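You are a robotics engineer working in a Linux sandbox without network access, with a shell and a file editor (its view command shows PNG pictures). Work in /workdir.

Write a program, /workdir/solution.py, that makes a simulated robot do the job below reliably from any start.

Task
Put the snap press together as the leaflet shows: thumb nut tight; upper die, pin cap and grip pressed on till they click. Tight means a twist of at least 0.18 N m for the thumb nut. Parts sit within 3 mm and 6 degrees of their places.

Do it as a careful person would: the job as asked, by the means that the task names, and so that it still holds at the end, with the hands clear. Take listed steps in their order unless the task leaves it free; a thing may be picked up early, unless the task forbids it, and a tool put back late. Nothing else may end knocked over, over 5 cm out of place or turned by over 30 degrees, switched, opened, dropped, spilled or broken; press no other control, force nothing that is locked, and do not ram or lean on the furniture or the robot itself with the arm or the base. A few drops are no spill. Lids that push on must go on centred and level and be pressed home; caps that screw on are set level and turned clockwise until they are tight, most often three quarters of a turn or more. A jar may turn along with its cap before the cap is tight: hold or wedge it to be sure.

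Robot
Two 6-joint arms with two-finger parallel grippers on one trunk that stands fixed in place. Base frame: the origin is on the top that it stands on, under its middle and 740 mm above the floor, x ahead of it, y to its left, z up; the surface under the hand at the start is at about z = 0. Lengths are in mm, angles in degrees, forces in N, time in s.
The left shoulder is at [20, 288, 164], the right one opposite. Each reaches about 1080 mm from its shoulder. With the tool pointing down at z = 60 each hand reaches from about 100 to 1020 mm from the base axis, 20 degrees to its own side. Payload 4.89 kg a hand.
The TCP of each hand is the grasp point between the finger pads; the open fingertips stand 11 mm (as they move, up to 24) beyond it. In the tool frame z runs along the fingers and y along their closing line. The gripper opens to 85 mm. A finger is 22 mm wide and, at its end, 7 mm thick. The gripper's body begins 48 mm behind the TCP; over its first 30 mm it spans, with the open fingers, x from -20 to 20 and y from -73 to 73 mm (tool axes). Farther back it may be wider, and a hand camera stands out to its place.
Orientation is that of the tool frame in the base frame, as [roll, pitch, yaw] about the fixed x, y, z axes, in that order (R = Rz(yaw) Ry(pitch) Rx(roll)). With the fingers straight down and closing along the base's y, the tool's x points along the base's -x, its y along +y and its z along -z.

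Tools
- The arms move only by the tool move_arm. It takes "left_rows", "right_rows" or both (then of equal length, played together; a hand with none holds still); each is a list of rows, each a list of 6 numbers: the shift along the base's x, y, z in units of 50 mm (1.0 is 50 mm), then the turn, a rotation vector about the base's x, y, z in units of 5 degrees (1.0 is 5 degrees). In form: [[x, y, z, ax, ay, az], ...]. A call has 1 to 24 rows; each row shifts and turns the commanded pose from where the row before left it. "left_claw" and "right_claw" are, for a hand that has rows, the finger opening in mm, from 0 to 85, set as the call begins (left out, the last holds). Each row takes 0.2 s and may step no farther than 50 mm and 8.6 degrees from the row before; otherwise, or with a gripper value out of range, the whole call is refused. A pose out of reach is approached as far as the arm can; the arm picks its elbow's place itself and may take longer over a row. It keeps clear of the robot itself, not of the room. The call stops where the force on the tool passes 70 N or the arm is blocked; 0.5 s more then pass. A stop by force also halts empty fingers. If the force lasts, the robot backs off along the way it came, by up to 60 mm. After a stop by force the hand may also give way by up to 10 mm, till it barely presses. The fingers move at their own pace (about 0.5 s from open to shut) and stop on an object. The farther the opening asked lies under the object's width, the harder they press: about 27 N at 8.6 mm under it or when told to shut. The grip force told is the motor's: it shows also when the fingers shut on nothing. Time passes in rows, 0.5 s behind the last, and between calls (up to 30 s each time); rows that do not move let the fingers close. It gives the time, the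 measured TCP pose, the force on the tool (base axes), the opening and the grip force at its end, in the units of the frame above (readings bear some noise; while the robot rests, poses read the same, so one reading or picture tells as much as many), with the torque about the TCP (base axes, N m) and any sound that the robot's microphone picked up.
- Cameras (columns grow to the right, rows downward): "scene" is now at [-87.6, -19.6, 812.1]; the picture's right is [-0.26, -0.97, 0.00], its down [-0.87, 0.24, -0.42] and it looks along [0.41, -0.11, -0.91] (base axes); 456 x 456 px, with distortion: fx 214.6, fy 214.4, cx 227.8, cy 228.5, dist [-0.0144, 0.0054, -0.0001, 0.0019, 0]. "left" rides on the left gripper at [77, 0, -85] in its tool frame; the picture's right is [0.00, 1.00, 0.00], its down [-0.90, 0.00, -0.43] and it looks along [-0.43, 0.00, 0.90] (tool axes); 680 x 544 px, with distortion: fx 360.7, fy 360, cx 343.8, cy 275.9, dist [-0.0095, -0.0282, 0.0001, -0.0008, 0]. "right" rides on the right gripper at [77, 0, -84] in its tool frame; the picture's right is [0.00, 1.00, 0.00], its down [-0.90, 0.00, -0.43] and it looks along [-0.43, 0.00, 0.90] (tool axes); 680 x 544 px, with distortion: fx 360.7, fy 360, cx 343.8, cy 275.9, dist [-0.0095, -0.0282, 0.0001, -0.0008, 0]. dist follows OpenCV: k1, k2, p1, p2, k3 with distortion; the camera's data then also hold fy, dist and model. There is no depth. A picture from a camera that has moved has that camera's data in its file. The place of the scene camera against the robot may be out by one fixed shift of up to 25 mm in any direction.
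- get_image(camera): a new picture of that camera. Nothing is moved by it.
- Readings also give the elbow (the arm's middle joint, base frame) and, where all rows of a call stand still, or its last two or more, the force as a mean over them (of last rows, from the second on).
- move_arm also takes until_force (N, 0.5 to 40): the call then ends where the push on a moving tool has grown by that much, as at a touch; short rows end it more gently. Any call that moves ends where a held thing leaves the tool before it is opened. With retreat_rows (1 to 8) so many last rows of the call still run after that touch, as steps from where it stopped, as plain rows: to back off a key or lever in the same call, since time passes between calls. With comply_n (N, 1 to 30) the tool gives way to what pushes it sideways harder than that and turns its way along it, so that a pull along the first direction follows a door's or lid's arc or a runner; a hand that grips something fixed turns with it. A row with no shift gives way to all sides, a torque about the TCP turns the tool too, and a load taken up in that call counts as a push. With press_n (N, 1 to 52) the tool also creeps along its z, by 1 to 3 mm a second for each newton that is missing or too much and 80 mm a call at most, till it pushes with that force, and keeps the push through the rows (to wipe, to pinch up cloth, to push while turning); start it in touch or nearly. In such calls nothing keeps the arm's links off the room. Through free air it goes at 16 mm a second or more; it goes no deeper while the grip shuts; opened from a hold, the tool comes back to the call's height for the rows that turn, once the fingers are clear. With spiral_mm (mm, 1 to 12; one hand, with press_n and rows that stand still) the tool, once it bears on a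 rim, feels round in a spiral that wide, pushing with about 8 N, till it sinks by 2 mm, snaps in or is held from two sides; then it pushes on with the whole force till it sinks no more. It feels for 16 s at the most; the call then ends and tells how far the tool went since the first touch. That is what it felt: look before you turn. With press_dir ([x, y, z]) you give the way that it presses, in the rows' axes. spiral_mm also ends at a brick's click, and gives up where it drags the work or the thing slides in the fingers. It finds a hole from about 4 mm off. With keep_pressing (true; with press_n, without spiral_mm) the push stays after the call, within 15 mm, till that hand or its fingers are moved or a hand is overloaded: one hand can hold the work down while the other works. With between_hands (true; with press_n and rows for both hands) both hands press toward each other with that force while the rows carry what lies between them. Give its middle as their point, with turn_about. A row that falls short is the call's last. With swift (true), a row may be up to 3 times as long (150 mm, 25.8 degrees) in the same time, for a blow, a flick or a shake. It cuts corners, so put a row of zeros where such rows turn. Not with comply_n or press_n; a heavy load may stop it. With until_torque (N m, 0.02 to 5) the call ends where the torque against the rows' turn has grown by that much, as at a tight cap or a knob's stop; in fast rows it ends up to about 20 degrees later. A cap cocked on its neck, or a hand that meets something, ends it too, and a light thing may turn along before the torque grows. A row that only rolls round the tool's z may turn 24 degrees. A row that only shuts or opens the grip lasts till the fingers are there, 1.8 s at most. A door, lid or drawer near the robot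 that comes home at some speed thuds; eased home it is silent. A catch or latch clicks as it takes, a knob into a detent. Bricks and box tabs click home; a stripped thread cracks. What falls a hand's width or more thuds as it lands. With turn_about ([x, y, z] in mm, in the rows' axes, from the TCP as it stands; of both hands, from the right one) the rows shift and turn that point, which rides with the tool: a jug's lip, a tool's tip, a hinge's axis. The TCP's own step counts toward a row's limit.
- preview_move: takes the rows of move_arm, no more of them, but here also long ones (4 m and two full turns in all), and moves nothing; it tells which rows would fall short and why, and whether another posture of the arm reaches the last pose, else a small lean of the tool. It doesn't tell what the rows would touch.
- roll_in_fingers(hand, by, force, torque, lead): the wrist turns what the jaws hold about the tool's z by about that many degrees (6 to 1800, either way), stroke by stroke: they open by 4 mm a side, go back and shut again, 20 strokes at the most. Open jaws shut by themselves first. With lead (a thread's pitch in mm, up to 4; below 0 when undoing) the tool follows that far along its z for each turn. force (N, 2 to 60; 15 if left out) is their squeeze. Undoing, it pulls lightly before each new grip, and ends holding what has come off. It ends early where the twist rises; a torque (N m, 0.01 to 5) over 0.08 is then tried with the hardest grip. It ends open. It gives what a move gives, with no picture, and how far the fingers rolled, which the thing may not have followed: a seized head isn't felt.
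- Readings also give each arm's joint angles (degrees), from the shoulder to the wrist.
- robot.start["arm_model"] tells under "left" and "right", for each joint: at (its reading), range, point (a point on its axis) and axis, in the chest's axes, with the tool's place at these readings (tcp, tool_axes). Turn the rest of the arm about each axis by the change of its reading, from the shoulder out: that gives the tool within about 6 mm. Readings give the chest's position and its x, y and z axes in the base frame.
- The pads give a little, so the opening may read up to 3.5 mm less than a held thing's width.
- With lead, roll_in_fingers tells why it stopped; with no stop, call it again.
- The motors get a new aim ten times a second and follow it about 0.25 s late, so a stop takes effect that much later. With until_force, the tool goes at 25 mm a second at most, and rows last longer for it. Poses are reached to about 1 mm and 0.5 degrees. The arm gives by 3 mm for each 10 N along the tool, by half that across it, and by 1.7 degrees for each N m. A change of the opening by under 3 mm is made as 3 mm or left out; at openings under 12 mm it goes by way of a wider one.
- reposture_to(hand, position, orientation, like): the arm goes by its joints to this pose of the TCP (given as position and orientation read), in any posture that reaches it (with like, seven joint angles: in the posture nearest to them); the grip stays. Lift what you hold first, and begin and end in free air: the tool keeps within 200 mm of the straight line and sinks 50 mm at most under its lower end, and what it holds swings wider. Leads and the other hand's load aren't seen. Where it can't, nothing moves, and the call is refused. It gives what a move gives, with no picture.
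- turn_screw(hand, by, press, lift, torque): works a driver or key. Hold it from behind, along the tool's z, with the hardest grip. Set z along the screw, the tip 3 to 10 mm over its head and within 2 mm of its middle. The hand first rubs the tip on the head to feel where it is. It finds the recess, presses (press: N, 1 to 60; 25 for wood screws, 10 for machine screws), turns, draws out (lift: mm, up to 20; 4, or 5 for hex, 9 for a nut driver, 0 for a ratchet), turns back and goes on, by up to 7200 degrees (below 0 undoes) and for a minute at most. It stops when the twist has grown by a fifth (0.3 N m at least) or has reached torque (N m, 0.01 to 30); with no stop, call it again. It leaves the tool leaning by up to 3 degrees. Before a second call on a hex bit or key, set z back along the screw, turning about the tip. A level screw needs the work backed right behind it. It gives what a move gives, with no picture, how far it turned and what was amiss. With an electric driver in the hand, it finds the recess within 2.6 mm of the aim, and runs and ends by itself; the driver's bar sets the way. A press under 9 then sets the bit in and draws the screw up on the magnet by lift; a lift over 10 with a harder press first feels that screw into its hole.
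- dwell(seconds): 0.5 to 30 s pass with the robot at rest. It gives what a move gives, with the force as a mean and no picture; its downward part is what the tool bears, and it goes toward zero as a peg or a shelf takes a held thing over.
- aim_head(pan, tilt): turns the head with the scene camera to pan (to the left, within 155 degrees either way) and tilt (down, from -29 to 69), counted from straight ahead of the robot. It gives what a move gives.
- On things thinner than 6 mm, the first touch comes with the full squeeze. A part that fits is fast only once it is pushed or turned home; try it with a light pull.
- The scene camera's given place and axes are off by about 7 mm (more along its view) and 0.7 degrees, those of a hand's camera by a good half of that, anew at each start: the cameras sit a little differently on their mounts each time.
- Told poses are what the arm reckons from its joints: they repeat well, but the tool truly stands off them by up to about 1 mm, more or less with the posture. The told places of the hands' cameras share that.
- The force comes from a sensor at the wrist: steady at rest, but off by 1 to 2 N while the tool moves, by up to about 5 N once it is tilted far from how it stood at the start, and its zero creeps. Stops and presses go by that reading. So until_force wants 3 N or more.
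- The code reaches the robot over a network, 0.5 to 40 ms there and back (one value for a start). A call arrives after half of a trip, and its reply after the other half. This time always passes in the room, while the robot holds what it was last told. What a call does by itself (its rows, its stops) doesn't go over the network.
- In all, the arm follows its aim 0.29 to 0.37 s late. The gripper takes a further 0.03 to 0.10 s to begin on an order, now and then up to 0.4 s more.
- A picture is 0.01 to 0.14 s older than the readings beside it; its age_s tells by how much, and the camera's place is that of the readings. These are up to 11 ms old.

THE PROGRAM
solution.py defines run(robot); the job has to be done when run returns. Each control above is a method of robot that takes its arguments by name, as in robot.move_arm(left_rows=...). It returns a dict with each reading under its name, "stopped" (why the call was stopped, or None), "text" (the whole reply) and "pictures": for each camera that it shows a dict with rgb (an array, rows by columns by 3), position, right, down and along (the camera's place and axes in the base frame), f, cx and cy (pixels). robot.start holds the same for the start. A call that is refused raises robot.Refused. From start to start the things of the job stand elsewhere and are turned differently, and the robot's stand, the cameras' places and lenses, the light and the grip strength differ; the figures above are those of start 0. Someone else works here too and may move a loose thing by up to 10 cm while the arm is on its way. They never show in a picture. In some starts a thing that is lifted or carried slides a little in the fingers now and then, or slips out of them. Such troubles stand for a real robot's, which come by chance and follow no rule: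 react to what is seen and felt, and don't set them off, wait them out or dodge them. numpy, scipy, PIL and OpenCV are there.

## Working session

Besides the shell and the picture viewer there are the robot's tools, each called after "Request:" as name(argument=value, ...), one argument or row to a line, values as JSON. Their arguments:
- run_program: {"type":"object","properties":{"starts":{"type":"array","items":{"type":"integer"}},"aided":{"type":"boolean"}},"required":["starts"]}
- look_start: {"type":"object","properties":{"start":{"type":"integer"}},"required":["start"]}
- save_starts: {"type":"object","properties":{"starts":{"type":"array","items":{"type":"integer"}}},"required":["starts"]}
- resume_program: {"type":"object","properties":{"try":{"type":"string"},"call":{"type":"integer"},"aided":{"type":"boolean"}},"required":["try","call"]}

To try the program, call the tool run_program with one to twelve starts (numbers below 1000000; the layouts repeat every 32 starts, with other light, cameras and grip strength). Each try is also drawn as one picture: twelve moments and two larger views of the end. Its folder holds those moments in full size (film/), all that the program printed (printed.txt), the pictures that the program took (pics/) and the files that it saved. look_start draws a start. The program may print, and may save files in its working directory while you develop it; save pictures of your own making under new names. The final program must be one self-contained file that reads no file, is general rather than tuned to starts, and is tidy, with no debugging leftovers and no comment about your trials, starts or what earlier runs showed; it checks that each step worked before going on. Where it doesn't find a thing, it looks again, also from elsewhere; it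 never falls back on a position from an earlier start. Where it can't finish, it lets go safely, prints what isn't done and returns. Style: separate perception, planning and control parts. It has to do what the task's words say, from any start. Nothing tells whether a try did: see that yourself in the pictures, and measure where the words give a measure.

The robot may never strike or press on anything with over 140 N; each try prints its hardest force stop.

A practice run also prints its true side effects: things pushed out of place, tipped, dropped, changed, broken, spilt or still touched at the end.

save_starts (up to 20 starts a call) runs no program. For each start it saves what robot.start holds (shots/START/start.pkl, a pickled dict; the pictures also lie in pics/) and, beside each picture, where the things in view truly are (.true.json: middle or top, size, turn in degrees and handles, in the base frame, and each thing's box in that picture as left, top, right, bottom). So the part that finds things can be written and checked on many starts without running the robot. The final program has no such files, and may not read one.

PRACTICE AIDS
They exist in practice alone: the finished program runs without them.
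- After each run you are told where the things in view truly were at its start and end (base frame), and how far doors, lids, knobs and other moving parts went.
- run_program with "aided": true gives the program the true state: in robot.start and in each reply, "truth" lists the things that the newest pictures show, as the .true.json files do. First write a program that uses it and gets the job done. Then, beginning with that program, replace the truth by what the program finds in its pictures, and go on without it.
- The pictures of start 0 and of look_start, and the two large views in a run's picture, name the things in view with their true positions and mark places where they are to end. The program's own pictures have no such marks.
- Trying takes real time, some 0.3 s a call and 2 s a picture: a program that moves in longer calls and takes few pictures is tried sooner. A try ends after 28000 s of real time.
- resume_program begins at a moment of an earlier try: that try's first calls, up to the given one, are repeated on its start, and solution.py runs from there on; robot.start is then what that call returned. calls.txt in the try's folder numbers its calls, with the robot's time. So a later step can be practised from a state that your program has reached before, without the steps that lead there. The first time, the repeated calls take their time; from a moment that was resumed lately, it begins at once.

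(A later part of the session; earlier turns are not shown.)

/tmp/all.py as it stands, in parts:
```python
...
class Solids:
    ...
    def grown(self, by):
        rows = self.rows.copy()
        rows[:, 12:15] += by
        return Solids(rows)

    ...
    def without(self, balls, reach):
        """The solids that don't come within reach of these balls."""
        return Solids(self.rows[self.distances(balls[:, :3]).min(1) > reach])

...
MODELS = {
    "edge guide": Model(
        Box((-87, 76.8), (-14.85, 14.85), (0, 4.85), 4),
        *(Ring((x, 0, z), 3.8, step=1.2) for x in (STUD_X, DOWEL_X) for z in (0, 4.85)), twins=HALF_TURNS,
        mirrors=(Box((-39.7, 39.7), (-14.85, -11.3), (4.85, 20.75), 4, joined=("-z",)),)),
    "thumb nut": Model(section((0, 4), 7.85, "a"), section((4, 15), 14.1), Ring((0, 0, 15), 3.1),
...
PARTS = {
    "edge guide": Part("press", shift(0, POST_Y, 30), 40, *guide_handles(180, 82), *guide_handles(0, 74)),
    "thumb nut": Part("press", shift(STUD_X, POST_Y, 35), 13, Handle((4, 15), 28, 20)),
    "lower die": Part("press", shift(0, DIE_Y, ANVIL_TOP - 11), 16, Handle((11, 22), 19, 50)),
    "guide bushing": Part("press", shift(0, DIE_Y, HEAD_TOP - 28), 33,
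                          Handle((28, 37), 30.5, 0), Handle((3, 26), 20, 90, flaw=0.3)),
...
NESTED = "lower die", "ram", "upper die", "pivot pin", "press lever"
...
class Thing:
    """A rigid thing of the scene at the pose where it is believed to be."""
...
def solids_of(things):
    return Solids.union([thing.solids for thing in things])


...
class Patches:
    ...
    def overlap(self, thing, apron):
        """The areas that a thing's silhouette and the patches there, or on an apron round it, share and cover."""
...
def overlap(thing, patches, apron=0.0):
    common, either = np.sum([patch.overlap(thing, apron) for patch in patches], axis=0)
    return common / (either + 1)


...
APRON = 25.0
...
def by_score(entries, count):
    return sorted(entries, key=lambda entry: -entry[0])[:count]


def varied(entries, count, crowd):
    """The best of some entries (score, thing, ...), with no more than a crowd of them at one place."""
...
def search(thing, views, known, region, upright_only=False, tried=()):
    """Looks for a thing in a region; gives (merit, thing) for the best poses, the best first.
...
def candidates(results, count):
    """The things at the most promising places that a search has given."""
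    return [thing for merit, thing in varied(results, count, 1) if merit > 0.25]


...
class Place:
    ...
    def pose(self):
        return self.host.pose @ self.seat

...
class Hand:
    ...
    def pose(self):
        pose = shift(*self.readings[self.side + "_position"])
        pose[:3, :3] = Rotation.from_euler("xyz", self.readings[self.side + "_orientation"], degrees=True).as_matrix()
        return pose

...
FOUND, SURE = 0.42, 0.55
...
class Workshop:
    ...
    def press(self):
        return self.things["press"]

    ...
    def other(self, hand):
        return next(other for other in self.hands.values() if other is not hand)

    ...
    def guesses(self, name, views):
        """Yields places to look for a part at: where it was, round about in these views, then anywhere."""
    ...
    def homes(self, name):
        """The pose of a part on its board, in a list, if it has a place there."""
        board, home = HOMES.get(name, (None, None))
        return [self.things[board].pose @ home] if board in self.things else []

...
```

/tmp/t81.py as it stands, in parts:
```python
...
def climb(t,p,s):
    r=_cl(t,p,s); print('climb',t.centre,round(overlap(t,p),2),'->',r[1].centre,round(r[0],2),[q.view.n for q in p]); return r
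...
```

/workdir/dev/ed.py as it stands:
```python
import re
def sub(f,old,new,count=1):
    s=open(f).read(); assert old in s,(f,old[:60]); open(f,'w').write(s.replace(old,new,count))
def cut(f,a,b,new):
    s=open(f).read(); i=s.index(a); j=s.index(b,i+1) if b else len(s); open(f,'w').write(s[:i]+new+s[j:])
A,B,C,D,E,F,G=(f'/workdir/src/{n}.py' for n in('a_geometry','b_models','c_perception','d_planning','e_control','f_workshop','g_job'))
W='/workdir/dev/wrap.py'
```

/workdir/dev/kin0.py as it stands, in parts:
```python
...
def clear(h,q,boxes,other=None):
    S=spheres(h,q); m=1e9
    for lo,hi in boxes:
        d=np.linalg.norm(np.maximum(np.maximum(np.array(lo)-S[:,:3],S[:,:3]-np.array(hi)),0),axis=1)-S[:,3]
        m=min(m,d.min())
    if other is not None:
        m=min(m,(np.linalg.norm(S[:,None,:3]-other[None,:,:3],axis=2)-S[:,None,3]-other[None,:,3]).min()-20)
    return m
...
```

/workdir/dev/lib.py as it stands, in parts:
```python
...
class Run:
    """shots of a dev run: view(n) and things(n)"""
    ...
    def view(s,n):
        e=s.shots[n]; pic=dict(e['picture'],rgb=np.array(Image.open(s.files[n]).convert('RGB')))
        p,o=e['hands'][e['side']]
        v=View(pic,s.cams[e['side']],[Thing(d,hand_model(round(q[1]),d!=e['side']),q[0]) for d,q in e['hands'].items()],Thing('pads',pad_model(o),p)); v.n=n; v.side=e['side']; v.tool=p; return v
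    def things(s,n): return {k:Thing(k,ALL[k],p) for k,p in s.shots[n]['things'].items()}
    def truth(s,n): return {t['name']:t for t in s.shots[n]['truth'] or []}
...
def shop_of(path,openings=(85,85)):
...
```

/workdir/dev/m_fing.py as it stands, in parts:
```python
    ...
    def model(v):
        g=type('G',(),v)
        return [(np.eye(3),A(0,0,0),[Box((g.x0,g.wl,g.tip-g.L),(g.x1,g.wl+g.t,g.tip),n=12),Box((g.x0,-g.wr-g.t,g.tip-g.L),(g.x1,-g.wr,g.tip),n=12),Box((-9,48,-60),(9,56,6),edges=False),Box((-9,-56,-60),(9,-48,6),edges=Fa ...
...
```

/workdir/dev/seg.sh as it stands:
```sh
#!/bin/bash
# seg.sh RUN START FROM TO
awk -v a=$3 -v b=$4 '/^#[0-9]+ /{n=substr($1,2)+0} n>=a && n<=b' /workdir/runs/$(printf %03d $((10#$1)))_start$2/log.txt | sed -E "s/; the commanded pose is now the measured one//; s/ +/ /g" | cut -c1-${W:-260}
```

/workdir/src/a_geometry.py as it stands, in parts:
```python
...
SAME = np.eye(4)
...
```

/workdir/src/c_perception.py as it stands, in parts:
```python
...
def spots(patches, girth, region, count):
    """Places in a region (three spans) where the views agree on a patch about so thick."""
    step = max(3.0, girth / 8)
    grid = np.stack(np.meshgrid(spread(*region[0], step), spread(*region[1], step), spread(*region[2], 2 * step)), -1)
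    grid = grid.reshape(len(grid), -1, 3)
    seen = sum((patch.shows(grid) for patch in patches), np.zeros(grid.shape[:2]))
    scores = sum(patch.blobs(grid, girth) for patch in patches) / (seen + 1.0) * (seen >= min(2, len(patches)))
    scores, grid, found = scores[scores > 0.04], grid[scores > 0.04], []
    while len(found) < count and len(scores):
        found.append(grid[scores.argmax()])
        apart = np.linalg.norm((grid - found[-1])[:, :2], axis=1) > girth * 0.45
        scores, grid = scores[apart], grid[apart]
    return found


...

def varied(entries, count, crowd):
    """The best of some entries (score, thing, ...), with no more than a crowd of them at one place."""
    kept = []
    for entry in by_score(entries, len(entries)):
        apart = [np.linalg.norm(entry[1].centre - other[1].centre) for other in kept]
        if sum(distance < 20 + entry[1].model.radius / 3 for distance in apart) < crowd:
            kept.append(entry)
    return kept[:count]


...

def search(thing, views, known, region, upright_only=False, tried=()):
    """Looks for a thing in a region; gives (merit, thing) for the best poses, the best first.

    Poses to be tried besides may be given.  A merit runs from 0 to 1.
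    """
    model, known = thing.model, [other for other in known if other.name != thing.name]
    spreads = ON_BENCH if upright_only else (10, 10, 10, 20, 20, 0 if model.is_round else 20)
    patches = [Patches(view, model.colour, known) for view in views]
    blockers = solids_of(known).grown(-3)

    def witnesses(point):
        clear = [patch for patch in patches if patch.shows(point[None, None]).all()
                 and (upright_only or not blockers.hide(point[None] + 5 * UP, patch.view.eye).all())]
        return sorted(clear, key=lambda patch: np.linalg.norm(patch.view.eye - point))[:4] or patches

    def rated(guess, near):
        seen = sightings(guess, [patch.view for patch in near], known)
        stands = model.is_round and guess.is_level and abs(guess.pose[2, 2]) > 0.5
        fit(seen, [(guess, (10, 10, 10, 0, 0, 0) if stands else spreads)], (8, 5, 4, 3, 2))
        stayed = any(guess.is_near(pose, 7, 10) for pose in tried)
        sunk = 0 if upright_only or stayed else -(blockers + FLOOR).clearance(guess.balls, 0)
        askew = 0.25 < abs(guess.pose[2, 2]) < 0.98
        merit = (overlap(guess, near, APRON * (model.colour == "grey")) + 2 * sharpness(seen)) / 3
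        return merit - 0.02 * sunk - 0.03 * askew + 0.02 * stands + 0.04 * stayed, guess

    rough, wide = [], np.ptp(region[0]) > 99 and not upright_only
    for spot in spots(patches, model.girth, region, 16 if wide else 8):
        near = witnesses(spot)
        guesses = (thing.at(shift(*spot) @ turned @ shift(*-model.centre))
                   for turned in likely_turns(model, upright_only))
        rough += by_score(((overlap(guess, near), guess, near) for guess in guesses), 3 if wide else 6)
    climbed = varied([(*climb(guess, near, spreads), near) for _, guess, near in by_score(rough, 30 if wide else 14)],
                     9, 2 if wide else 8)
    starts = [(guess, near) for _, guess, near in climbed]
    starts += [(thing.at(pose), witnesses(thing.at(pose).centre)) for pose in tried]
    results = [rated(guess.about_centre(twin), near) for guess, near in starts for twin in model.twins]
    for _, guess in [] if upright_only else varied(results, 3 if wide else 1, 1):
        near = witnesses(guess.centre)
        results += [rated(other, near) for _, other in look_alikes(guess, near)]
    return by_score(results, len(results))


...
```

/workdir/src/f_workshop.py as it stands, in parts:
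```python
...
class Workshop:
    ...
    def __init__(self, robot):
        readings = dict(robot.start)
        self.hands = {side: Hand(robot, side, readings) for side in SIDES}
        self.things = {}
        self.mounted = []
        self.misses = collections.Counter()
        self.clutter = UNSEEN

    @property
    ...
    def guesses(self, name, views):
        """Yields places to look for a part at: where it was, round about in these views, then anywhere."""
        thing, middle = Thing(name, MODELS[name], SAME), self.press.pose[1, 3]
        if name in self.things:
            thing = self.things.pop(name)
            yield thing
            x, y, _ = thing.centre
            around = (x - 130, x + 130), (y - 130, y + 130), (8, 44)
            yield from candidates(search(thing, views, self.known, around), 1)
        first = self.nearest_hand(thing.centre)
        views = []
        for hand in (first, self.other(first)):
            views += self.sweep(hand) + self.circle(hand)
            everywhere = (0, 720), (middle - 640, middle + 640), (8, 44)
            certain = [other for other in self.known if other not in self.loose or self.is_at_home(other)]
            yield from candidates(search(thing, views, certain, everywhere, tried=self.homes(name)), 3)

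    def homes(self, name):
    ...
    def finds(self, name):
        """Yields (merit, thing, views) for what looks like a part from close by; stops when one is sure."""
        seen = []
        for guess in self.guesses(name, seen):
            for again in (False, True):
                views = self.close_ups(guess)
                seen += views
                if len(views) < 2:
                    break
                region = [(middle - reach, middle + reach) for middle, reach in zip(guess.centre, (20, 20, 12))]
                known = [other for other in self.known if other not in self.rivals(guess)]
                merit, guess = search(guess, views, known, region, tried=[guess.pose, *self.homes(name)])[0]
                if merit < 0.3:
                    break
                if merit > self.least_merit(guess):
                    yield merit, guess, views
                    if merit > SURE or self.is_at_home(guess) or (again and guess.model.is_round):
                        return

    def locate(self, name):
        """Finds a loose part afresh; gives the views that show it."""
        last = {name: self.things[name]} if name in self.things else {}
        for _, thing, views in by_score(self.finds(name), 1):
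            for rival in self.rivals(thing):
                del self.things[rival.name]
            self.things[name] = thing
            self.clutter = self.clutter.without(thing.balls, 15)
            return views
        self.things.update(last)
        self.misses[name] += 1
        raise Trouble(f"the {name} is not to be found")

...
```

```bash
cd /workdir; export OMP_NUM_THREADS=1; cat > /tmp/t82.py <<'E'
# search benchmark: rank of the true place in the survey search (A) and the wide search (B)
exec(open('/workdir/dev/lib.py').read())
import multiprocessing as mp
def one(run):
    R=Run(run); st=min(glob.glob(R.dir+'/state*.pkl'),key=lambda f:int(re.findall(r'state(\d+)',f)[0])); n0=int(re.findall(r'state(\d+)',st)[0])
    V=[R.view(n) for n in sorted(R.shots) if n<=n0]; T={}
    for n in sorted(R.shots):
        if n<=n0: T.update(R.truth(n))
    job,shop=shop_of(st); y0=shop.press.pose[1,3]
    fixed=[t for t in shop.known if t.name in('press','press board','leaflet','small board','lever board') or t.name in NESTED]
    known=list(fixed); out=[]
    def rank(res,name):
        c=np.array(T[name]['centre'],float); vs=varied(res,9,1)
        k=next((i for i,(m,t) in enumerate(vs) if np.linalg.norm((t.centre-c)[:2])<(25 if name=='edge guide' else 14)),None)
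        return (k, vs[k][0] if k is not None else 0, max([m for i,(m,t) in enumerate(vs) if i!=k]+[0]))
    for name in sorted(PARTS,key=lambda n:(MODELS[n].colour=='wire',-MODELS[n].radius)):
        if name in NESTED or name not in T: continue
        t=time.time()
        if MODELS[name].colour in ('brass','red') and name in shop.things: known.append(shop.things[name]); continue
        res=search(Thing(name,MODELS[name],SAME),V,known,((150,490),(y0-500,y0+450),(8,44)),tried=shop.homes(name))
        a=rank(res,name); ta=time.time()-t; t=time.time()
        side='left' if T[name]['centre'][1]>y0 else 'right'
        W=[v for v in V if v.side==side][1:]
        res2=search(Thing(name,MODELS[name],SAME),W,fixed,((0,720),(y0-640,y0+640),(8,44)),tried=shop.homes(name))
        b=rank(res2,name)
        if res and res[0][0]>FOUND: known.append(res[0][1])
        out.append((run,name,T[name]['tilt'],a,ta,b,time.time()-t))
        print(run,name,T[name]['tilt'],'A',a[0],f'{a[1]:.2f}/{a[2]:.2f} {ta:.0f}s','B',b[0],f'{b[1]:.2f}/{b[2]:.2f} {time.time()-t:.0f}s',flush=True)
    return out
if __name__=='__main__':
    runs=sys.argv[1:] or [os.path.basename(d) for d in sorted(glob.glob('/workdir/runs/044_*')+glob.glob('/workdir/runs/040_*'))]
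    with mp.Pool(2) as p: O=sum(p.map(one,runs,1),[])
    print('TOTAL',len(O),'A first',sum(o[3][0]==0 for o in O),'A top3',sum(o[3][0] in(0,1,2) for o in O),'B first',sum(o[5][0]==0 for o in O),'B top3',sum(o[5][0] in(0,1,2) for o in O),'time',np.mean([o[4] for o in O]),np.mean([o[6] for o in O]))
E
nohup python3 /tmp/t82.py > /tmp/o82_old.txt 2>&1 &
sleep 2; sed -n 300,375p src/a_geometry.py
```

```text
def rod_balls(a, b, radius):
    shares = spread(0, 1, radius / np.linalg.norm(b - a))[:, None]
    return np.hstack([a + (b - a) * shares, np.full_like(shares, radius)])


class Link(Rod):
    """A rod with round ends, as the links of the robot have."""

    def balls(self):
        return rod_balls(self.a, self.b, self.radii[0])


class Model:
    """The shape of one rigid thing in its own frame.

    The shapes are of the colour named, the trim is of any other, and mirrors
    may or may not show it.  twins are the turns about its centre after which
    its silhouette is much the same.
    """

    def __init__(self, *shapes, colour="grey", trim=(), mirrors=(), twins=()):
        self.coloured, self.shapes, self.colour = (*mirrors, *shapes), (*mirrors, *shapes, *trim), colour
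        self.mirrors = [shape.corners for shape in mirrors]
        self.twins = [SAME] + [turn(*vector) for vector in twins]
        self.solids = Solids.union([shape.solid for shape in self.shapes])
        self.edges = np.vstack([shape.edges for shape in self.shapes])

    def balls(self):
        return np.vstack([shape.balls for shape in self.shapes])

    def hulls(self):
        return [shape.corners for shape in self.coloured if len(shape.solid.rows)]

    def all_hulls(self):
        return [shape.corners for shape in self.shapes if len(shape.solid.rows)]

    def centre(self):
        corners = np.vstack(self.hulls[len(self.mirrors):] or [self.edges[:, :3]])
        return (corners.min(0) + corners.max(0)) / 2

    def girth(self):
        """The middle one of its three extents."""
        return np.median(np.ptp(np.vstack(self.hulls), axis=0))

    def length_axis(self):
        return np.eye(3)[np.ptp(np.vstack(self.hulls), axis=0).argmax()]

    def is_round(self):
        return not any(isinstance(shape, Box) for shape in self.shapes)

    def radius(self):
        return np.linalg.norm(np.vstack([self.edges[:, :3], *self.hulls]) - self.centre, axis=1).max()

    def outline(self, eye):
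        """Points and tangents of the edges that the thing itself does not hide."""
        edges = np.vstack([self.edges] + [shape.contour(eye) for shape in self.shapes])
        return edges[~self.solids.hide(edges[:, :3], eye)]


def upright(x, y, zs, radius, step=None, rims="ab"):
    return Rod((x, y, zs[0]), (x, y, zs[1]), radius, step, rims)


def section(zs, radius, rims="ab", step=2.0):
    """A stretch of a turned part, whose axis is z."""
    return upright(0, 0, zs, radius, step, rims)
```

```bash
cd /workdir; cat src/d_planning.py
```

```text
# =============================================================================
# Planning
# =============================================================================

TRAVEL_GAP = 14.0
FREE_GAP = 22.0
LEAST_GAP, AMPLE_GAP = 1.2, 3.0
LIFT = 32.0
PICK_PLAY, RELEASE_PLAY = 11, 8
JOINT_LEVERS = np.array([800, 900, 700, 400, 320, 130]) * math.pi / 180
EASY_JOINTS = np.array([20, 0, 100, 100, 90, 0])
LIMP = 12.0
DICE = np.random.default_rng(0)


def arm_solids(side, pose, opening):
    """An arm with its hand as an obstacle for the other one."""
    links = arm_chain(side, arm_joints(side, pose, LIMP))[1]
    rods = [Rod(a - unit(b - a) * radius * 0.8, b + unit(b - a) * radius * 0.8, radius).solid for a, b, radius in links]
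    return Solids.union(rods).moved(SAME, -12) + hand_model(round(opening)).solids.moved(pose, -3)


@functools.lru_cache(maxsize=None)
def hand_balls(opening, play=0):
    """The skin of the hand, with a margin that grows with the distance from the fingertips.

    With play, it takes in the fingers both at the opening and so much wider.
    """
    balls = hand_model(opening + play).balls.copy()
    if play:
        balls = np.vstack([balls] + [Box((-11, 11), (y, y), (0, fingertip(opening)), grid=4.5).balls
                                     for y in (-opening / 2, opening / 2)])
    balls[:, 3] += np.clip(-balls[:, 2] / 20, 0, 4)
    return balls


class Space:
    """The room that one arm has among a set of obstacles."""

    def __init__(self, side, obstacles, opening, play=0, load=Shape.balls):
        """load holds the balls, in the tool frame, of a part that is carried."""
        self.side, self.obstacles = side, obstacles
        self.balls = np.vstack([hand_balls(round(opening), play), load])

    def hand_gap(self, pose, cap=30.0):
        return self.obstacles.clearance(placed(pose, self.balls), cap)

    def arm_gap(self, joints, cap=30.0):
        """The gap of the links; it also shrinks as the arm folds up so far that the robot would refuse."""
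        pose, links = arm_chain(self.side, joints)
        chains = [rod_balls(*link) for link in links]
        gap = self.obstacles.clearance(np.vstack(chains[1:] + [chains[0][3:]]), cap)
        hand = placed(pose, np.array([(0, 0, -120, 45), (0, 0, -60, 70), (0, 0, 0, 50), (80, 0, -100, 28)]))
        for moving, fixed, least in ((hand, chains[0], 25), (np.vstack(chains[4:]), chains[0], 14),
                                     (hand, chains[2], 8)):
            apart = np.linalg.norm(moving[:, None, :3] - fixed[None, :, :3], axis=2) - moving[:, 3:] - fixed[:, 3]
            gap = min(gap, TRAVEL_GAP + 3 * (apart.min() - least))
        return gap

    def gap(self, joints, cap=30.0):
        return min(self.hand_gap(arm_chain(self.side, joints)[0], cap), self.arm_gap(joints, cap))

    def admits_arm(self, pose):
        joints = arm_joints(self.side, pose)
        return joints is not None and self.arm_gap(joints, TRAVEL_GAP + 1) > TRAVEL_GAP

    def admits(self, pose):
        """Whether the tool at this pose is in reach and in free air."""
        return self.admits_arm(pose) and self.hand_gap(pose) > TRAVEL_GAP

    def way_out(self, pose, wanted=FREE_GAP):
        """The pose in free air to which the roomiest straight way leads from this one, or None."""
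        gap = self.hand_gap(pose)
        if gap >= wanted:
            return pose
        back = -pose[:3, 2]
        level = unit(back * (1, 1, 0))
        best, least_cost = None, math.inf
        for way in map(unit, (back, UP, back + UP, level, level + back, (0, -1, 0), (0, 1, 0), (-1, 0, 0), (1, 0, 0),
                              (0, -2, 1))):
            cost = 0.0
            for gone in range(5, 160, 5):
                there = shift(*gone * way) @ pose
                room = self.hand_gap(there)
                cost += 1 / max(room, 0.5) ** 2
                if room < np.clip(gap, -2, 2) - 0.5 - (FREE_GAP - wanted) / 7 or cost >= 0.9 * least_cost:
                    break
                if room >= wanted:
                    if self.admits_arm(there):
                        best, least_cost = there, cost
                    break
        return self.way_out(pose, wanted - 7) if best is None and wanted > TRAVEL_GAP else best

    def _is_free(self, a, b):
        """Whether a straight move of the joints keeps its distance, as far as its ends allow."""
        length, gap_a, gap_b = np.linalg.norm((b - a) * JOINT_LEVERS) + 1e-6, self.gap(a), self.gap(b)
        gone = 0.0
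        while gone < length:
            need = min(TRAVEL_GAP, gap_a - 1 + 0.05 * gone, gap_b - 1 + 0.05 * (length - gone))
            gap = self.gap(a + (b - a) * gone / length, 70)
            if gap < need:
                return False
            gone += max(5.0, gap - need / 2)
        return True

    def _leads_on(self, a, b):
        """Whether the arm can go straight on to a posture that is in free air, or at least roomier."""
        return self.gap(b) > min(TRAVEL_GAP + 2, self.gap(a) + 1) and self._is_free(a, b)

    def _stand_offs(self, joints):
        """Paths that lead from a posture by lifting or drawing back the tool."""
        pose = arm_chain(self.side, joints)[0]
        postures = (arm_joints(self.side, shift(0, 0, up) @ pose @ shift(0, 0, -back), 4) for up, back in
                    ((50, 0), (0, 50), (60, 50), (0, 110), (130, 0), (120, 80), (220, 0), (220, 60)))
        return [[joints]] + [[joints, posture] for posture in postures
                             if posture is not None and self._leads_on(joints, posture)]

    def _joined(self, heads, tails):
        """Grows two sets of paths at random till they meet; gives the whole path, or None."""
        def nearest(paths, posture):
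            return min(paths, key=lambda path: np.linalg.norm((path[-1] - posture) * JOINT_LEVERS))

        for _ in range(700):
            own, others = sorted((heads, tails), key=lambda paths: len(paths) * DICE.random())
            a, b = (paths[DICE.integers(len(paths))][-1] for paths in (own, others))
            aim = np.clip(a + (b - a) * DICE.random() ** 2 + DICE.normal(0, 160, 6) / JOINT_LEVERS, *JOINT_RANGE.T)
            path = nearest(own, aim)
            via = path[-1] + (aim - path[-1]) * DICE.choice((0.15, 0.4, 1))
            if self._leads_on(path[-1], via):
                own.append(path + [via])
                if self._is_free(via, nearest(others, via)[-1]):
                    return nearest(heads, via) + nearest(tails, via)[::-1]
        return None

    def _shortened(self, path):
        if len(path) < 2:
            return path
        skip = next(k for k in range(len(path) - 1, 0, -1) if k == 1 or self._is_free(path[0], path[k]))
        return path[:1] + self._shortened(path[skip:])

    def routes(self, start, goal):
        """Yields a few lists of postures that lead clear of everything from one tool pose to another."""
        first, last = arm_joints(self.side, start, LIMP), arm_joints(self.side, goal, 4)
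        if first is None or last is None or self.gap(last) < AMPLE_GAP:
            return
        if self._is_free(first, last):
            yield [first, last]
        heads, tails = self._stand_offs(first), self._stand_offs(last)
        pairs = sorted(itertools.product(heads, tails),
                       key=lambda pair: np.abs(np.diff(pair[0] + pair[1][::-1], axis=0)).max(1).sum())
        yield from itertools.islice((head + tail[::-1] for head, tail in pairs if self._is_free(head[-1], tail[-1])), 2)
        if path := self._joined(heads, tails):
            yield self._shortened(path)


def strain(side, pose):
    """How far from an easy posture the arm is at a tool pose; infinite if it is out of reach."""
    joints = arm_joints(side, pose)
    if joints is None:
        return math.inf
    spare = np.abs(JOINT_RANGE - joints[:, None]).min()
    return float((((joints - EASY_JOINTS) / (150, 150, 150, 130, 80, 250)) ** 2).sum() + ramp(spare, 20, 0))


def viewpoint(target, distance, heading, tilt, roll=180):
    """The tool pose from which the hand's camera sees a target well clear of the fingers."""
    return (shift(*target) @ leaning(heading, tilt, roll) @ shift(0, 0, -distance)
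            @ turn(0, 15, 0) @ shift(*-CAMERA_PLACE))


def viewpoints(side, start, thing, blockers, eyes, distances, tilts):
    """Tool poses for a look at a thing, the best first.

    A good one shows much of it, from another side than the eyes that have seen
    it already, and is near the pose at which the tool starts.
    """
    now = arm_joints(side, start, LIMP)
    rated = []
    for distance, tilt, heading, roll in itertools.product(distances, tilts, range(0, 360, 15), (180, 0)):
        pose = viewpoint(thing.centre, distance, heading, tilt, roll)
        joints = arm_joints(side, pose)
        if joints is None:
            continue
        eye = carry(pose, CAMERA_PLACE)
        points = carry(thing.pose, thing.model.outline(carry(inverse(thing.pose), eye))[:, :3])
        shown = 1 - blockers.in_line(thing.centre, eye, thing.model.radius).hide(points, eye).mean()
        novelty = min([math.sin(math.radians(angle_between(eye - thing.centre, other - thing.centre)))
                       for other in eyes], default=1)
        worth = shown * min(novelty, 0.9) * distances[0] / distance
        rated.append((worth - 0.0012 * np.abs(joints - now).max() - 0.03 * strain(side, pose), pose))
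    return [pose for _, pose in by_score(rated, len(rated))]


def grasps_on(model, handle):
    """The ways to take a part by one handle, as (quality, tool pose in the handle's frame)."""
    tip, hand = fingertip(handle.width), hand_model(round(handle.width + 4)).solids
    first, last = handle.span
    line = np.outer(np.arange(first + 0.25, last, 0.5), UP)
    skin, centre = placed(inverse(handle.frame), model.balls), carry(inverse(handle.frame), model.centre)
    heights = spread(first - 3, last + 6, max(min(2.5, model.radius / 8), (last - first) / 6))
    found = {}
    for slant, height, depth in itertools.product(range(0, 151, 10), heights, (-3.5, -2, 0, 1.5, 3, 5.5, 8, 11, 15)):
        grasp = shift(0, 0, height) @ leaning(0, slant) @ shift(0, 0, depth + handle.depth - tip)
        across, _, along = carry(inverse(grasp), line).T
        insets = np.minimum(10 - np.abs(across), tip - 1 - handle.depth - along)
        on_pad = (insets > 0) & (along > tip - 30 + handle.depth)
        length = 0.5 * on_pad.sum()
        if length >= 4 and hand.clearance(placed(inverse(grasp), skin), 1) > 0:
            leverage = 0 if model.is_round else abs(line[on_pad, 2].mean() - centre[2])
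            flaws = (handle.flaw + abs(slant - handle.slant) / 120 + 0.01 * abs(across[on_pad].mean())
                     + 0.004 * depth + 0.012 * leverage)
            quality = min(length / min(last - first, 18), 1) + 0.6 * min(insets[on_pad].max() / 7, 1) - flaws
            found[slant, round(grasp[0, 3]), round(grasp[2, 3])] = quality, grasp
    return found.values()


@dataclass(frozen=True, eq=False)
class Grasp:
    """A way to hold a part: poses are the tool's on the part, one for each turn that a round part allows."""
    quality: float
    handle: Handle
    poses: np.ndarray


@functools.lru_cache(maxsize=None)
def grasps(name):
    """The ways to hold a part, the best first."""
    model, found = MODELS[name], []
    for handle in PARTS[name].handles:
        for (quality, hold), roll in itertools.product(grasps_on(model, handle), (SAME, turn(0, 0, 180))):
            poses = handle.frame @ spins(name) @ hold @ roll
            found += [Grasp(quality, handle, alike) for alike in ([poses] if model.is_round else poses[:, None])]
    return sorted(found, key=lambda grasp: -grasp.quality)


@functools.lru_cache(maxsize=None)
def spins(name):
    """The turns about its handle that make no difference to the fingers."""
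    return np.array([turn(0, 0, angle) for angle in range(0, 360, 10 if MODELS[name].is_round else 180)])


def best_stance(space, choices, passes):
    """Of some tool poses, the roomiest and easiest one as (score, index), or None.

    passes are the shifts of that pose through which the tool has to get as well.
    """
    hopeful = np.flatnonzero(choices[:, 2, 3] - TOOL_LENGTH * choices[:, 2, 2] > 60)
    for balls, reach in ((space.balls[space.balls[:, 2] > 15][::2], 40), (space.balls[::9], 200)):
        if not len(hopeful):
            return None
        points = balls[:, :3] @ choices[hopeful, :3, :3].transpose(0, 2, 1) + choices[hopeful, None, :3, 3]
        close = space.obstacles.near(choices[:, :3, 3].mean(0), reach + np.ptp(choices[:, :3, 3], axis=0).max() / 2)
        gaps = close.distances(points.reshape(-1, 3)).min(0, initial=99).reshape(-1, len(balls)) - balls[:, 3]
        hopeful = hopeful[gaps.min(1) >= LEAST_GAP]
    best = None
    for effort, index in sorted((0.15 * strain(space.side, choices[index]), index) for index in hopeful):
        if effort == math.inf or (best is not None and best[0] >= 1 - effort):
            break
        stops, gap = [way @ choices[index] for way in (SAME, *passes)], AMPLE_GAP
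        for stop in stops:
            gap = space.hand_gap(stop, gap) if gap >= LEAST_GAP else gap
        score = 0.5 + 0.5 * gap / AMPLE_GAP - effort
        if gap >= LEAST_GAP and (best is None or score > best[0]) and all(map(space.admits_arm, (stops[0], stops[-1]))):
            score -= 0.15 * (1 - space.arm_gap(arm_joints(space.side, stops[0]), 50) / 50)
            best = max(best or (score, index), (score, index))
    return best


def as_gripped(model, handle, held):
    """The pose of a part in the tool frame, once the pads have squared and centred it."""
    frame = held @ handle.frame
    middle = carry(frame, (0, 0, np.clip(carry(inverse(frame), (0, 0, 17))[2], *handle.span)))
    across = frame[:3, 1] * np.sign(frame[1, 1])
    if model.is_round:
        across = unit(np.array([0, 1, 0]) - frame[1, 2] * frame[:3, 2])
    squared = turn(*unit(cross(across, (0, 1, 0))) * angle_between(across, (0, 1, 0)))
    return shift(middle[0], 0, middle[2]) @ squared @ shift(*-middle) @ held


@dataclass(frozen=True)
class Place:
    """Where a part is to go.

    seat is its pose on the host, and entry leads from there, in the host's
    axes, to where the part is still clear of the host.  helpers tells, for
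    each hand that may bring the part, what room the other one needs there.
    """
    host: Thing
    seat: np.ndarray
    entry: np.ndarray
    helpers: dict = field(default_factory=lambda: {side: Solids() for side in SIDES})

    @property
    def pose(self):
        return self.host.pose @ self.seat

    @property
    def poised(self):
        return self.host.pose @ shift(*self.entry) @ self.seat

    @property
    def way(self):
        """The direction in which the part goes in."""
        return -unit(self.host.pose[:3, :3] @ self.entry)

    def at(self, pose):
        return replace(self, seat=inverse(self.host.pose) @ pose)

    def way_back(self, thing):
        """The shift that frees a part: back along its way in if it has got part of that way, else upward."""
        back = (self.poised - thing.pose)[:3, 3]
        on_way = np.linalg.norm(cross(back, self.way)) < 2.5 and 0 < -back @ self.way < np.linalg.norm(self.entry) + 3
        return self.way * (back @ self.way) if on_way else LIFT * UP


def plan_seat(name, side, handle, held, place, obstacles):
    """Of the turns that a part may have at its place, the best as it is held: (score, place), or None."""
    if side not in place.helpers:
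        return None
    seats = place.pose @ (spins(name) if MODELS[name].is_round else SAME[None])
    way_in = [shift(*share * place.host.pose[:3, :3] @ place.entry) for share in (0.5, 1)]
    space = Space(side, obstacles + place.helpers[side], handle.width, RELEASE_PLAY)
    stance = best_stance(space, seats @ inverse(held), way_in)
    return stance and (stance[0], place.at(seats[stance[1]]))


def takings(name, side, pose, obstacles):
    """A function that gives the best stance for taking a part at this pose with a grasp."""
    spaces = {handle: Space(side, obstacles, handle.width, PICK_PLAY) for handle in PARTS[name].handles}
    return functools.cache(lambda grasp: best_stance(spaces[grasp.handle], pose @ grasp.poses, [shift(0, 0, LIFT)]))


def settings(name, side, place, obstacles):
    """A function that gives the best stance for setting a part at this place with a grasp."""
    return functools.cache(lambda grasp: plan_seat(
        name, side, grasp.handle, as_gripped(MODELS[name], grasp.handle, inverse(grasp.poses[0])), place, obstacles))


def best_grasp(name, first, second, is_fit):
    """The grasp that is best for two such functions and passes a last test, or None."""
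    best, best_score = None, -math.inf
    for grasp in grasps(name):
        if grasp.quality + 1.75 < best_score:
            break
        if first(grasp) and grasp.quality + first(grasp)[0] + 0.9 > best_score and second(grasp):
            score = grasp.quality + first(grasp)[0] + second(grasp)[0]
            if score > best_score and is_fit(grasp):
                best, best_score = grasp, score
    return best


@dataclass(frozen=True)
class Stopover(Place):
    """A place to lay a part down at; rest is its pose when it has been let go and lies flat."""
    rest: np.ndarray = None


def stopovers(thing, press, boards, obstacles):
    """Yields places on the boards, then on the bench, where there is room to lay a part down."""
    def lying(lean):
        part = thing.at(turn(0, 90, 0) if thing.model.is_round else turn(*lean * thing.model.length_axis))
        return shift(*-part.centre[:2], 1.5 - part.balls[:, 2].min()) @ part.pose

    areas = [(board, (-70, 70), ys, BOARD_TOP) for board in boards for ys in ((0, 60), (-60, 0))]
    areas += [(press, (-100, 120), (150 * side, 480 * side), 0) for side in (1, -1)]
    areas.sort(key=lambda area: np.linalg.norm(carry(area[0].pose, (0, np.mean(area[2]), 0)) - thing.centre))
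    for host, xs, ys, level in sorted(areas, key=lambda area: area[0] is press):
        tall = obstacles.above(level + 2)
        spots = np.array(list(itertools.product(spread(*xs, 10), spread(*ys, 10), [level])))
        room = np.minimum(tall.distances(carry(host.pose, spots)).min(0), thing.model.radius + 40)
        spot = spots[(room - 0.02 * np.linalg.norm(carry(host.pose, spots) - thing.centre, axis=1)).argmax()]
        for yaw in (90, 45, 135, 270, 315, 225, 0, 180):
            frame = shift(*spot) @ turn(0, 0, yaw)
            rest = host.pose @ frame @ lying(0)
            if tall.clearance(thing.at(rest).balls) > 8:
                for lean in (0,) if thing.model.is_round else (0, -LEAN, LEAN, 55):
                    yield Stopover(host, frame @ lying(lean), 8 * UP, rest=rest)


def rested(thing, obstacles):
    """The pose of a thing when it is set exactly on what it is close above."""
    gap = obstacles.clearance(thing.balls)
    return shift(0, 0, -gap) @ thing.pose if abs(gap) < 2 else thing.pose


def plan_move(thing, place, spots, obstacles):
    """The side, handle, tool pose on the part and goal for the next move of a part, or None.

    obstacles holds what is in the way of each arm, the better placed one first.
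    The goal is the place asked for or, if no grasp serves both for taking and
    for setting the part, one of the spots from which one does.
    """
    name, ground = thing.name, obstacles["left"]
    take = {side: takings(name, side, rested(thing, ground), solids) for side, solids in obstacles.items()}
    mount = {side: settings(name, side, place, solids) for side, solids in obstacles.items()}

    def move(side, grasp, goal):
        return side, grasp.handle, grasp.poses[take[side](grasp)[1]], goal

    def gets_at(side, grasp):
        space = Space(side, obstacles[side], grasp.handle.width + PICK_PLAY)
        return space.way_out(thing.pose @ grasp.poses[take[side](grasp)[1]]) is not None

    @functools.cache
    def gets_there(side, grasp):
        held = as_gripped(thing.model, grasp.handle, inverse(grasp.poses[0]))
        space = Space(side, obstacles[side], grasp.handle.width, load=placed(held, thing.model.balls))
        before = space.way_out(mount[side](grasp)[1].poised @ inverse(held))
        return before is not None and space.admits(before)

    def leads_on(spot, side):
        retake = takings(name, side, rested(thing.at(spot.rest), ground), obstacles[side])
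        return any(mount[side](grasp) and retake(grasp) and gets_there(side, grasp) for grasp in grasps(name))

    for side in obstacles:
        grasp = best_grasp(name, mount[side], take[side], lambda each: gets_there(side, each) and gets_at(side, each))
        if grasp:
            return move(side, grasp, place)
    for spot, side in itertools.product(spots, obstacles):
        grasp = best_grasp(name, take[side], settings(name, side, spot, obstacles[side]),
                           functools.partial(gets_at, side))
        if grasp and any(leads_on(spot, other) for other in obstacles):
            return move(side, grasp, spot)
    return None


BRACE_LEAD = 7.0


def braces(side, point, push, obstacles):
    """Yields tool poses just short of where the shut fingertips push on a point, the best first."""
    space, tips = Space(side, obstacles, 0), np.array([(x, y, fingertip(0)) for x in (-8, 8) for y in (-5, 5)])
    rated = []
    for slant, heading, roll in itertools.product((0, 20, 35, 50, 65), range(0, 360, 30), (0, 90, 180, 270)):
        pose = pointing(-push) @ leaning(heading, slant, roll)
        depths = carry(pose, tips) @ push
        foremost = carry(pose, tips[depths > depths.max() - 0.5].mean(0))
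        pose = shift(*point - foremost - BRACE_LEAD * push) @ pose
        rated.append((-slant / 150 - 0.15 * strain(side, pose), pose))
    for _, pose in by_score(rated, len(rated)):
        if space.admits_arm(pose) and space.hand_gap(pose) > 4 and space.admits(pose @ shift(0, 0, -25)):
            yield pose


STROKE_STEP = 7


def plan_stroke(side, seat, obstacles):
    """The tool poses of the longest clockwise stroke that a hand can make with the thumb nut."""
    space = Space(side, obstacles, KNURL.width, RELEASE_PLAY)
    best = []
    for slant, roll in itertools.product((25, 35), (0, 180)):
        hold = shift(0, 0, 9 + slant / 8) @ leaning(0, slant, roll) @ shift(0, 0, 5 - fingertip(KNURL.width))
        poses = [seat @ turn(0, 0, -angle) @ hold for angle in range(-119, 120, STROKE_STEP)]
        for free, stroke in itertools.groupby(poses, lambda pose: space.hand_gap(pose, 4) > 2.5
                                              and space.admits_arm(pose)):
            best = max(best, list(stroke) if free else [], key=len)
    return best
```

```bash
cd /workdir; export OMP_NUM_THREADS=1; cat > /tmp/e1.py <<'E'
exec(open('/workdir/dev/ed.py').read())
sub(C,'''    """Places in a region (three spans) where the views agree on a patch about so thick."""''',
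'''    """Places in a region (three spans) where the views agree on a patch about so thick.

    Each place that is taken counts against its neighbours, so that one large patch doesn't yield them all.
    """''')
sub(C,'''        apart = np.linalg.norm((grid - found[-1])[:, :2], axis=1) > girth * 0.45
        scores, grid = scores[apart], grid[apart]
''','''        apart = np.linalg.norm((grid - found[-1])[:, :2], axis=1)
        scores = scores * (1 - 0.15 * (apart < 90))
        scores, grid = scores[apart > girth * 0.45], grid[apart > girth * 0.45]
''')
sub(C,'''def varied(entries, count, crowd):
    """The best of some entries (score, thing, ...), with no more than a crowd of them at one place."""
    kept = []
    for entry in by_score(entries, len(entries)):
        apart = [np.linalg.norm(entry[1].centre - other[1].centre) for other in kept]
        if sum(distance < 20 + entry[1].model.radius / 3 for distance in apart) < crowd:
            kept.append(entry)
    return kept[:count]
''','''def at_same_place(thing, others):
    """How many of some other guesses put a thing at much the same place."""
    return sum(np.linalg.norm(thing.centre - other.centre) < 20 + thing.model.radius / 3 for other in others)


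def varied(entries, count, crowd):
    """The best of some entries (score, thing, ...), with no more than a crowd of them at one place."""
    kept = []
    for entry in by_score(entries, len(entries)):
        if at_same_place(entry[1], [other[1] for other in kept]) < crowd:
            kept.append(entry)
    return kept[:count]
''')
sub(C,'''def search(thing, views, known, region, upright_only=False, tried=()):
    """Looks for a thing in a region; gives (merit, thing) for the best poses, the best first.

    Poses to be tried besides may be given.  A merit runs from 0 to 1.
    """
''','''def search(thing, views, known, region, upright_only=False, tried=(), ruled_out=()):
    """Looks for a thing in a region; gives (merit, thing) for the best poses, the best first.

    Poses to be tried besides may be given, and guesses that have proved wrong.  A merit runs from 0 to 1.
    """
''')
sub(C,'''    blockers = solids_of(known).grown(-3)

''','''    blockers, apron = solids_of(known).grown(-3), APRON * (model.colour == "grey")

''')
sub(C,'''(overlap(guess, near, APRON * (model.colour == "grey")) + 2''','''(overlap(guess, near, apron) + 2''')
sub(C,'''near) for guess in guesses), 3 if wide else 6)
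    climbed = varied([(*climb(guess, near, spreads), near) for _, guess, near in by_score(rough, 30 if wide else 14)],
                     9, 2 if wide else 8)
    starts = [(guess, near) for _, guess, near in climbed]
''','''near) for guess in guesses), 2 if wide else 6)
    climbed = [(climb(guess, near, spreads)[1], near) for _, guess, near in by_score(rough, 32 if wide else 14)]
    climbed = [(overlap(guess, near, apron * wide), guess, near) for guess, near in climbed
               if not at_same_place(guess, ruled_out)]
    starts = [(guess, near) for _, guess, near in varied(climbed, 10 if wide else 9, 2 if wide else 8)]
''')
E
python3 /tmp/e1.py; python3 /tmp/t81.py 044_start117 "thumb nut" | grep -v climb | head -30;  python3 /tmp/t81.py 044_start99 "edge guide" | grep -v climb | head -34; cat /tmp/o82_old.txt | wc -l
```

```text
[('press', array([ 329., -108.,  107.])), ('press board', array([ 329., -119.,    9.])), ('leaflet', array([ 574., -362.,  131.])), ('small board', array([334., 124.,  15.])), ('lever board', array([ 338., -384.,   15.])), ('lower die', array([395.,  79.,  30.])), ('ram', array([394., 169.,  53.])), ('upper die', array([275.,  78.,  16.])), ('pivot pin', array([ 250., -325.,   34.])), ('press lever', array([ 407., -335.,   28.])), ('edge guide', array([ 339., -389.,   21.])), ('lever grip', array([ 309., -509.,   18.])), ('guide bushing', array([227., 237.,  18.])), ('pin cap', array([ 299., -399.,   14.])), ('return spring', array([430., 230.,   9.]))]
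true [301. 215.  12.]
spot [299.18 219.42  14.  ] 5 1.71 4
spot [472.65 125.46   8.  ] 194 2.38 6
spot [340.82 330.77  14.  ] 122 1.62 4
spot [476.12 250.74   8.  ] 179 1.93 5
spot [472.65 236.82  14.  ] 173 1.8 5
spot [299.18 205.5   20.  ] 13 1.35 4
spot [354.69 330.77   8.  ] 128 1.58 5
spot [472.65 139.38   8.  ] 188 1.85 6
spot [236.73 330.77  32.  ] 134 0.9 3
spot [476.12 264.65   8.  ] 182 1.49 4
spot [337.35 316.85  26.  ] 109 1.21 4
spot [486.53 125.46   8.  ] 206 1.62 6
spot [472.65 222.9   14.  ] 172 1.77 5
spot [344.29 299.45  32.  ] 97 1.42 5
spot [250.61 330.77  26.  ] 127 0.77 3
spot [490.  101.1  38. ] 222 1.35 5
true [0.49, 0.39, 0.5, 0.21]
0.56 [300.21 215.11  12.22] [0.02 0.73 0.69]
0.56 [300.22 215.13  12.33] [0.02 0.72 0.69]
0.56 [300.2  215.05  12.03] [0.02 0.74 0.68]
0.53 [300.06 216.22   5.35] [-0. -0.  1.]
0.52 [300.13 217.89  13.1 ] [-0.02 -0.78 -0.62]
0.51 [300.05 217.85  12.73] [ 0.09 -0.77 -0.63]
0.49 [300.1  217.38   8.95] [-0.02 -0.16  0.99]
0.47 [300.06 216.99  11.94] [-0.   -0.85 -0.52]
0.46 [300.08 216.18   8.55] [ 0.  0. -1.]
0.44 [300.04 216.24   8.55] [ 0.05 -0.01 -1.  ]
0.31 [351.03 333.46  10.58] [ 0. -0.  1.]
[('press', array([330.,  42., 107.])), ('press board', array([330.,  31.,   9.])), ('leaflet', array([ 544., -215.,  131.])), ('small board', array([330., 276.,  15.])), ('lever board', array([ 332., -255.,   15.])), ('lower die', array([390., 230.,  30.])), ('ram', array([390., 320.,  53.])), ('upper die', array([270., 231.,  16.])), ('pivot pin', array([ 257., -179.,   34.])), ('press lever', array([ 409., -221.,   28.]))]
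true [ 369. -247.   24.]
spot [334.78 262.03  22.4 ] 510 4.01 7
spot [ 356.96 -357.69   22.4 ] 111 2.69 6
spot [478.91 410.47   8.  ] 667 2.5 6
spot [ 368.04 -198.12   22.4 ] 49 2.85 7
spot [475.22 280.59   8.  ] 538 2.44 6
spot [342.17 480.98  15.2 ] 729 1.94 5
spot [ 386.52 -372.54   22.4 ] 127 2.52 6
spot [478.91 395.63   8.  ] 652 2.32 6
spot [235.   480.98  36.8 ] 740 1.4 4
spot [ 371.74 -212.97    8.  ] 38 2.57 7
spot [334.78 276.88   8.  ] 525 2.5 7
spot [ 371.74 -365.11   22.4 ] 118 2.38 6
spot [ 368.04 -183.28   29.6 ] 64 2.55 7
spot [338.48 466.14  36.8 ] 714 1.6 5
spot [490.   280.59   8.  ] 542 1.84 6
spot [475.22 380.78   8.  ] 637 2.07 6
true [0.34, 0.0, -0.0, 0.44, 0.04, 0.23, 0.0]
0.46 [481.41 350.01   3.15] [-0.08  0.    1.  ]
0.46 [481.4  350.03   3.53] [-0.13  0.01  0.99]
0.45 [481.4  350.03   3.52] [-0.13  0.01  0.99]
0.44 [481.65 350.32   2.08] [-0.15  0.01  0.99]
0.44 [481.64 350.32   2.11] [-0.15  0.01  0.99]
0.44 [481.67 350.35   1.94] [-0.15  0.01  0.99]
0.44 [481.35 350.03   2.81] [-0.03  0.01  1.  ]
0.43 [ 367.31 -245.46   15.29] [ 0.4  -0.03  0.92]
0.36 [480.86 350.1    3.48] [-0.39 -0.    0.92]
0.36 [481.64 350.25   2.05] [-0.28  0.01  0.96]
0.35 [481.56 350.18   2.05] [-0.31 -0.    0.95]
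0.34 [ 366.68 -245.22   18.35] [-0.54  0.04 -0.84]
0.33 [349.8  549.64  20.64] [ 0.08 -0.09  0.99]
0.33 [ 363.67 -246.8    26.7 ] [ 1.    0.04 -0.02]
0.33 [480.18 349.74   6.7 ] [ 0.61 -0.   -0.79]
4
```

```bash
cd /workdir; export OMP_NUM_THREADS=1; cat > /tmp/e2.py <<'E'
exec(open('/workdir/dev/ed.py').read())
sub(F,'''        self.misses = collections.Counter()
''','''        self.misses = collections.Counter()
        self.ruled_out = collections.defaultdict(list)
''')
sub(F,'''            yield from candidates(search(thing, views, self.known, around), 1)
''','''            yield from candidates(search(thing, views, self.known, around, ruled_out=self.ruled_out[name]), 1)
''')
sub(F,'''            yield from candidates(search(thing, views, certain, everywhere, tried=self.homes(name)), 3)
''','''            results = search(thing, views, certain, everywhere, tried=self.homes(name), ruled_out=self.ruled_out[name])
            yield from candidates(results, 3)
''')
sub(F,'''        for guess in self.guesses(name, seen):
            for again in (False, True):
''','''        for guess in self.guesses(name, seen):
            self.ruled_out[name].append(guess)
            for again in (False, True):
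''')
sub(F,'''        """Finds a loose part afresh; gives the views that show it."""
        last = {name: self.things[name]} if name in self.things else {}
''','''        """Finds a loose part afresh; gives the views that show it.

        After a miss it turns to other places, and after the next one it begins anew.
        """
        last = {name: self.things[name]} if name in self.things else {}
        if self.misses[name] % 2 == 0:
            self.ruled_out[name].clear()
''')
sub(F,'''            self.clutter = self.clutter.without(thing.balls, 15)
''','''            self.clutter = self.clutter.without(thing.balls, 15)
            self.ruled_out[name].clear()
''')
E
python3 /tmp/e2.py; W=260 dev/seg.sh 44 119 380 440; echo; W=260 dev/seg.sh 44 119 545 600
```

```text
#381 t684 inspect [0.59, 0.53] off [-0.41 0.1 0.11] guide bushing c[328.94 -6.35 120.96] ax[-0. -0.01 1. ] err[ 0.94 -1.35 -0.04] tilt 0
#381 t684 DONE guide bushing
#381 t684 == state guide bushing done
#390 t698 search 0.54 return spring c[443.55 315.95 9.9 ] ax[ 1. -0. -0.05] err[-0.45 -0.05 -0.1 ] tilt 90 2s
#400 t711 search 0.57 return spring c[443.35 315.72 10.25] ax[ 1. -0.01 0. ] err[-0.65 -0.28 0.25] tilt 90 1s
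#400 t711 plan right w20.5 to seat tip r5.6 h22.6 pick h5 t10 camdn 21s
#409 t747 follow 0.37 d[-0.02 -0. -0.47] return spring c[443.33 315.72 9.78] ax[ 1. -0. 0.03] err[-0.67 -0.28 -0.22] tilt 90
#413 t754 follow 0.43 d[ 0.06 -0.09 -0.74] return spring c[443.39 315.63 9.04] ax[ 1. -0. 0.04] err[-0.61 -0.37 -0.96] tilt 90
#416 t758 picked return spring opening 21.2 cpu 1s
#416 t758 == state picked return spring
#420 t770 [move_arm] {} r:p[368.3 -68.4 372.8] F[7.1 1.5 0.4] T[-0.07 -0.26 0.99] o0.0 g34.1 stop=stopped in row 11 (right hand): the held thing left the tool {'heard': 'thud'}
#420 t770 TROUBLE return spring : the part has slipped out of the fingers @ ['step', 'mount', 'line_up', 'travel', 'goes', 'crosses', 'follow', 'play', 'drive'] l:[500. 458.2 400.2] h64 t0 camdn o85.2 F[1. 0.4 0.1] r:[368.3 -68.4 372.8] h120 t101 camdn o0.0 F[
#420 t770 == state trouble
#428 t781 press [0.54] [328.46 29.53 0.28 0.01 -0. -0. ] [329.0, 30.0, 98.0]
#438 t800 search 0.15 return spring c[365.06 -55.64 352.9 ] ax[0.29 0.94 0.16] err[ 20.06 68.36 342.9 ] tilt 90 0s
#438 t800 search 0.60 return spring c[ 343.03 -124.47 7.87] ax[1. 0.04 0.04] err[-1.97 -0.47 -2.13] tilt 90 1s

#551 t963 search 0.76 upper die c[270.76 231.21 15.47] ax[-0. 0. -1.] err[-0.24 0.21 -0.53] tilt 180 2s
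#551 t963 plan left w14 to small board[276.14 242. 16.45] tip r1.3 h7.0 pick h-140 t40 camdn 19s
#557 t994 follow 0.58 d[ 0.06 -0.52 0.85] upper die c[270.82 230.69 16.32] ax[ 0. 0. -1.] err[-0.18 -0.31 0.32] tilt 180
#563 t1002 follow 0.57 d[-0.05 -0.07 0.1 ] upper die c[270.76 230.62 16.42] ax[ 0. 0. -1.] err[-0.24 -0.38 0.42] tilt 180
#567 t1008 picked upper die opening 13.5 cpu 1s
#567 t1008 == state picked upper die
#569 t1010 [move_arm] {} l:p[282.7 244. 63.5] F[1.7 0.5 0.9] T[ 0.1 0.17 -0.01] o0.0 g31.6 stop=stopped in row 7 (left hand): the held thing left the tool 
#569 t1010 TROUBLE upper die : the part has slipped out of the fingers @ ['step', 'mount', 'fetch', 'lay_down', 'travel', 'goes', 'crosses', 'follow', 'play', 'drive'] l:[282.7 244. 63.5] h-138 t43 camdn o0.0 F[1.7 0.5 0.9] r:[407.9 -27.2 222.7] h165 t60 camup
#569 t1010 == state trouble
#578 t1021 press [0.61] [328.02 29.24 0.23 0. -0. -0.03] [329.0, 30.0, 98.0]
#586 t1029 search 0.60 upper die c[254.24 255.47 14.49] ax[ 0.56 -0.82 -0.13] err[-0.76 -0.53 -0.51] tilt 90 2s
#586 t1029 plan left w14 to small board[264.33 260.46 16.45] tip r1.5 h6.2 pick h158 t9 camup 17s
#591 t1053 follow 0.42 d[ 0.66 -0.27 0.71] upper die c[254.9 255.2 15.21] ax[ 0.57 -0.81 -0.13] err[-0.1 -0.8 0.21] tilt 90
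#595 t1057 follow 0.41 d[ 0.24 -0.3 -0.19] upper die c[255.14 254.89 15.02] ax[ 0.6 -0.79 -0.09] err[ 0.14 -1.11 0.02] tilt 90
#598 t1062 picked upper die opening 13.5 cpu 0s
#598 t1062 == state picked upper die
```

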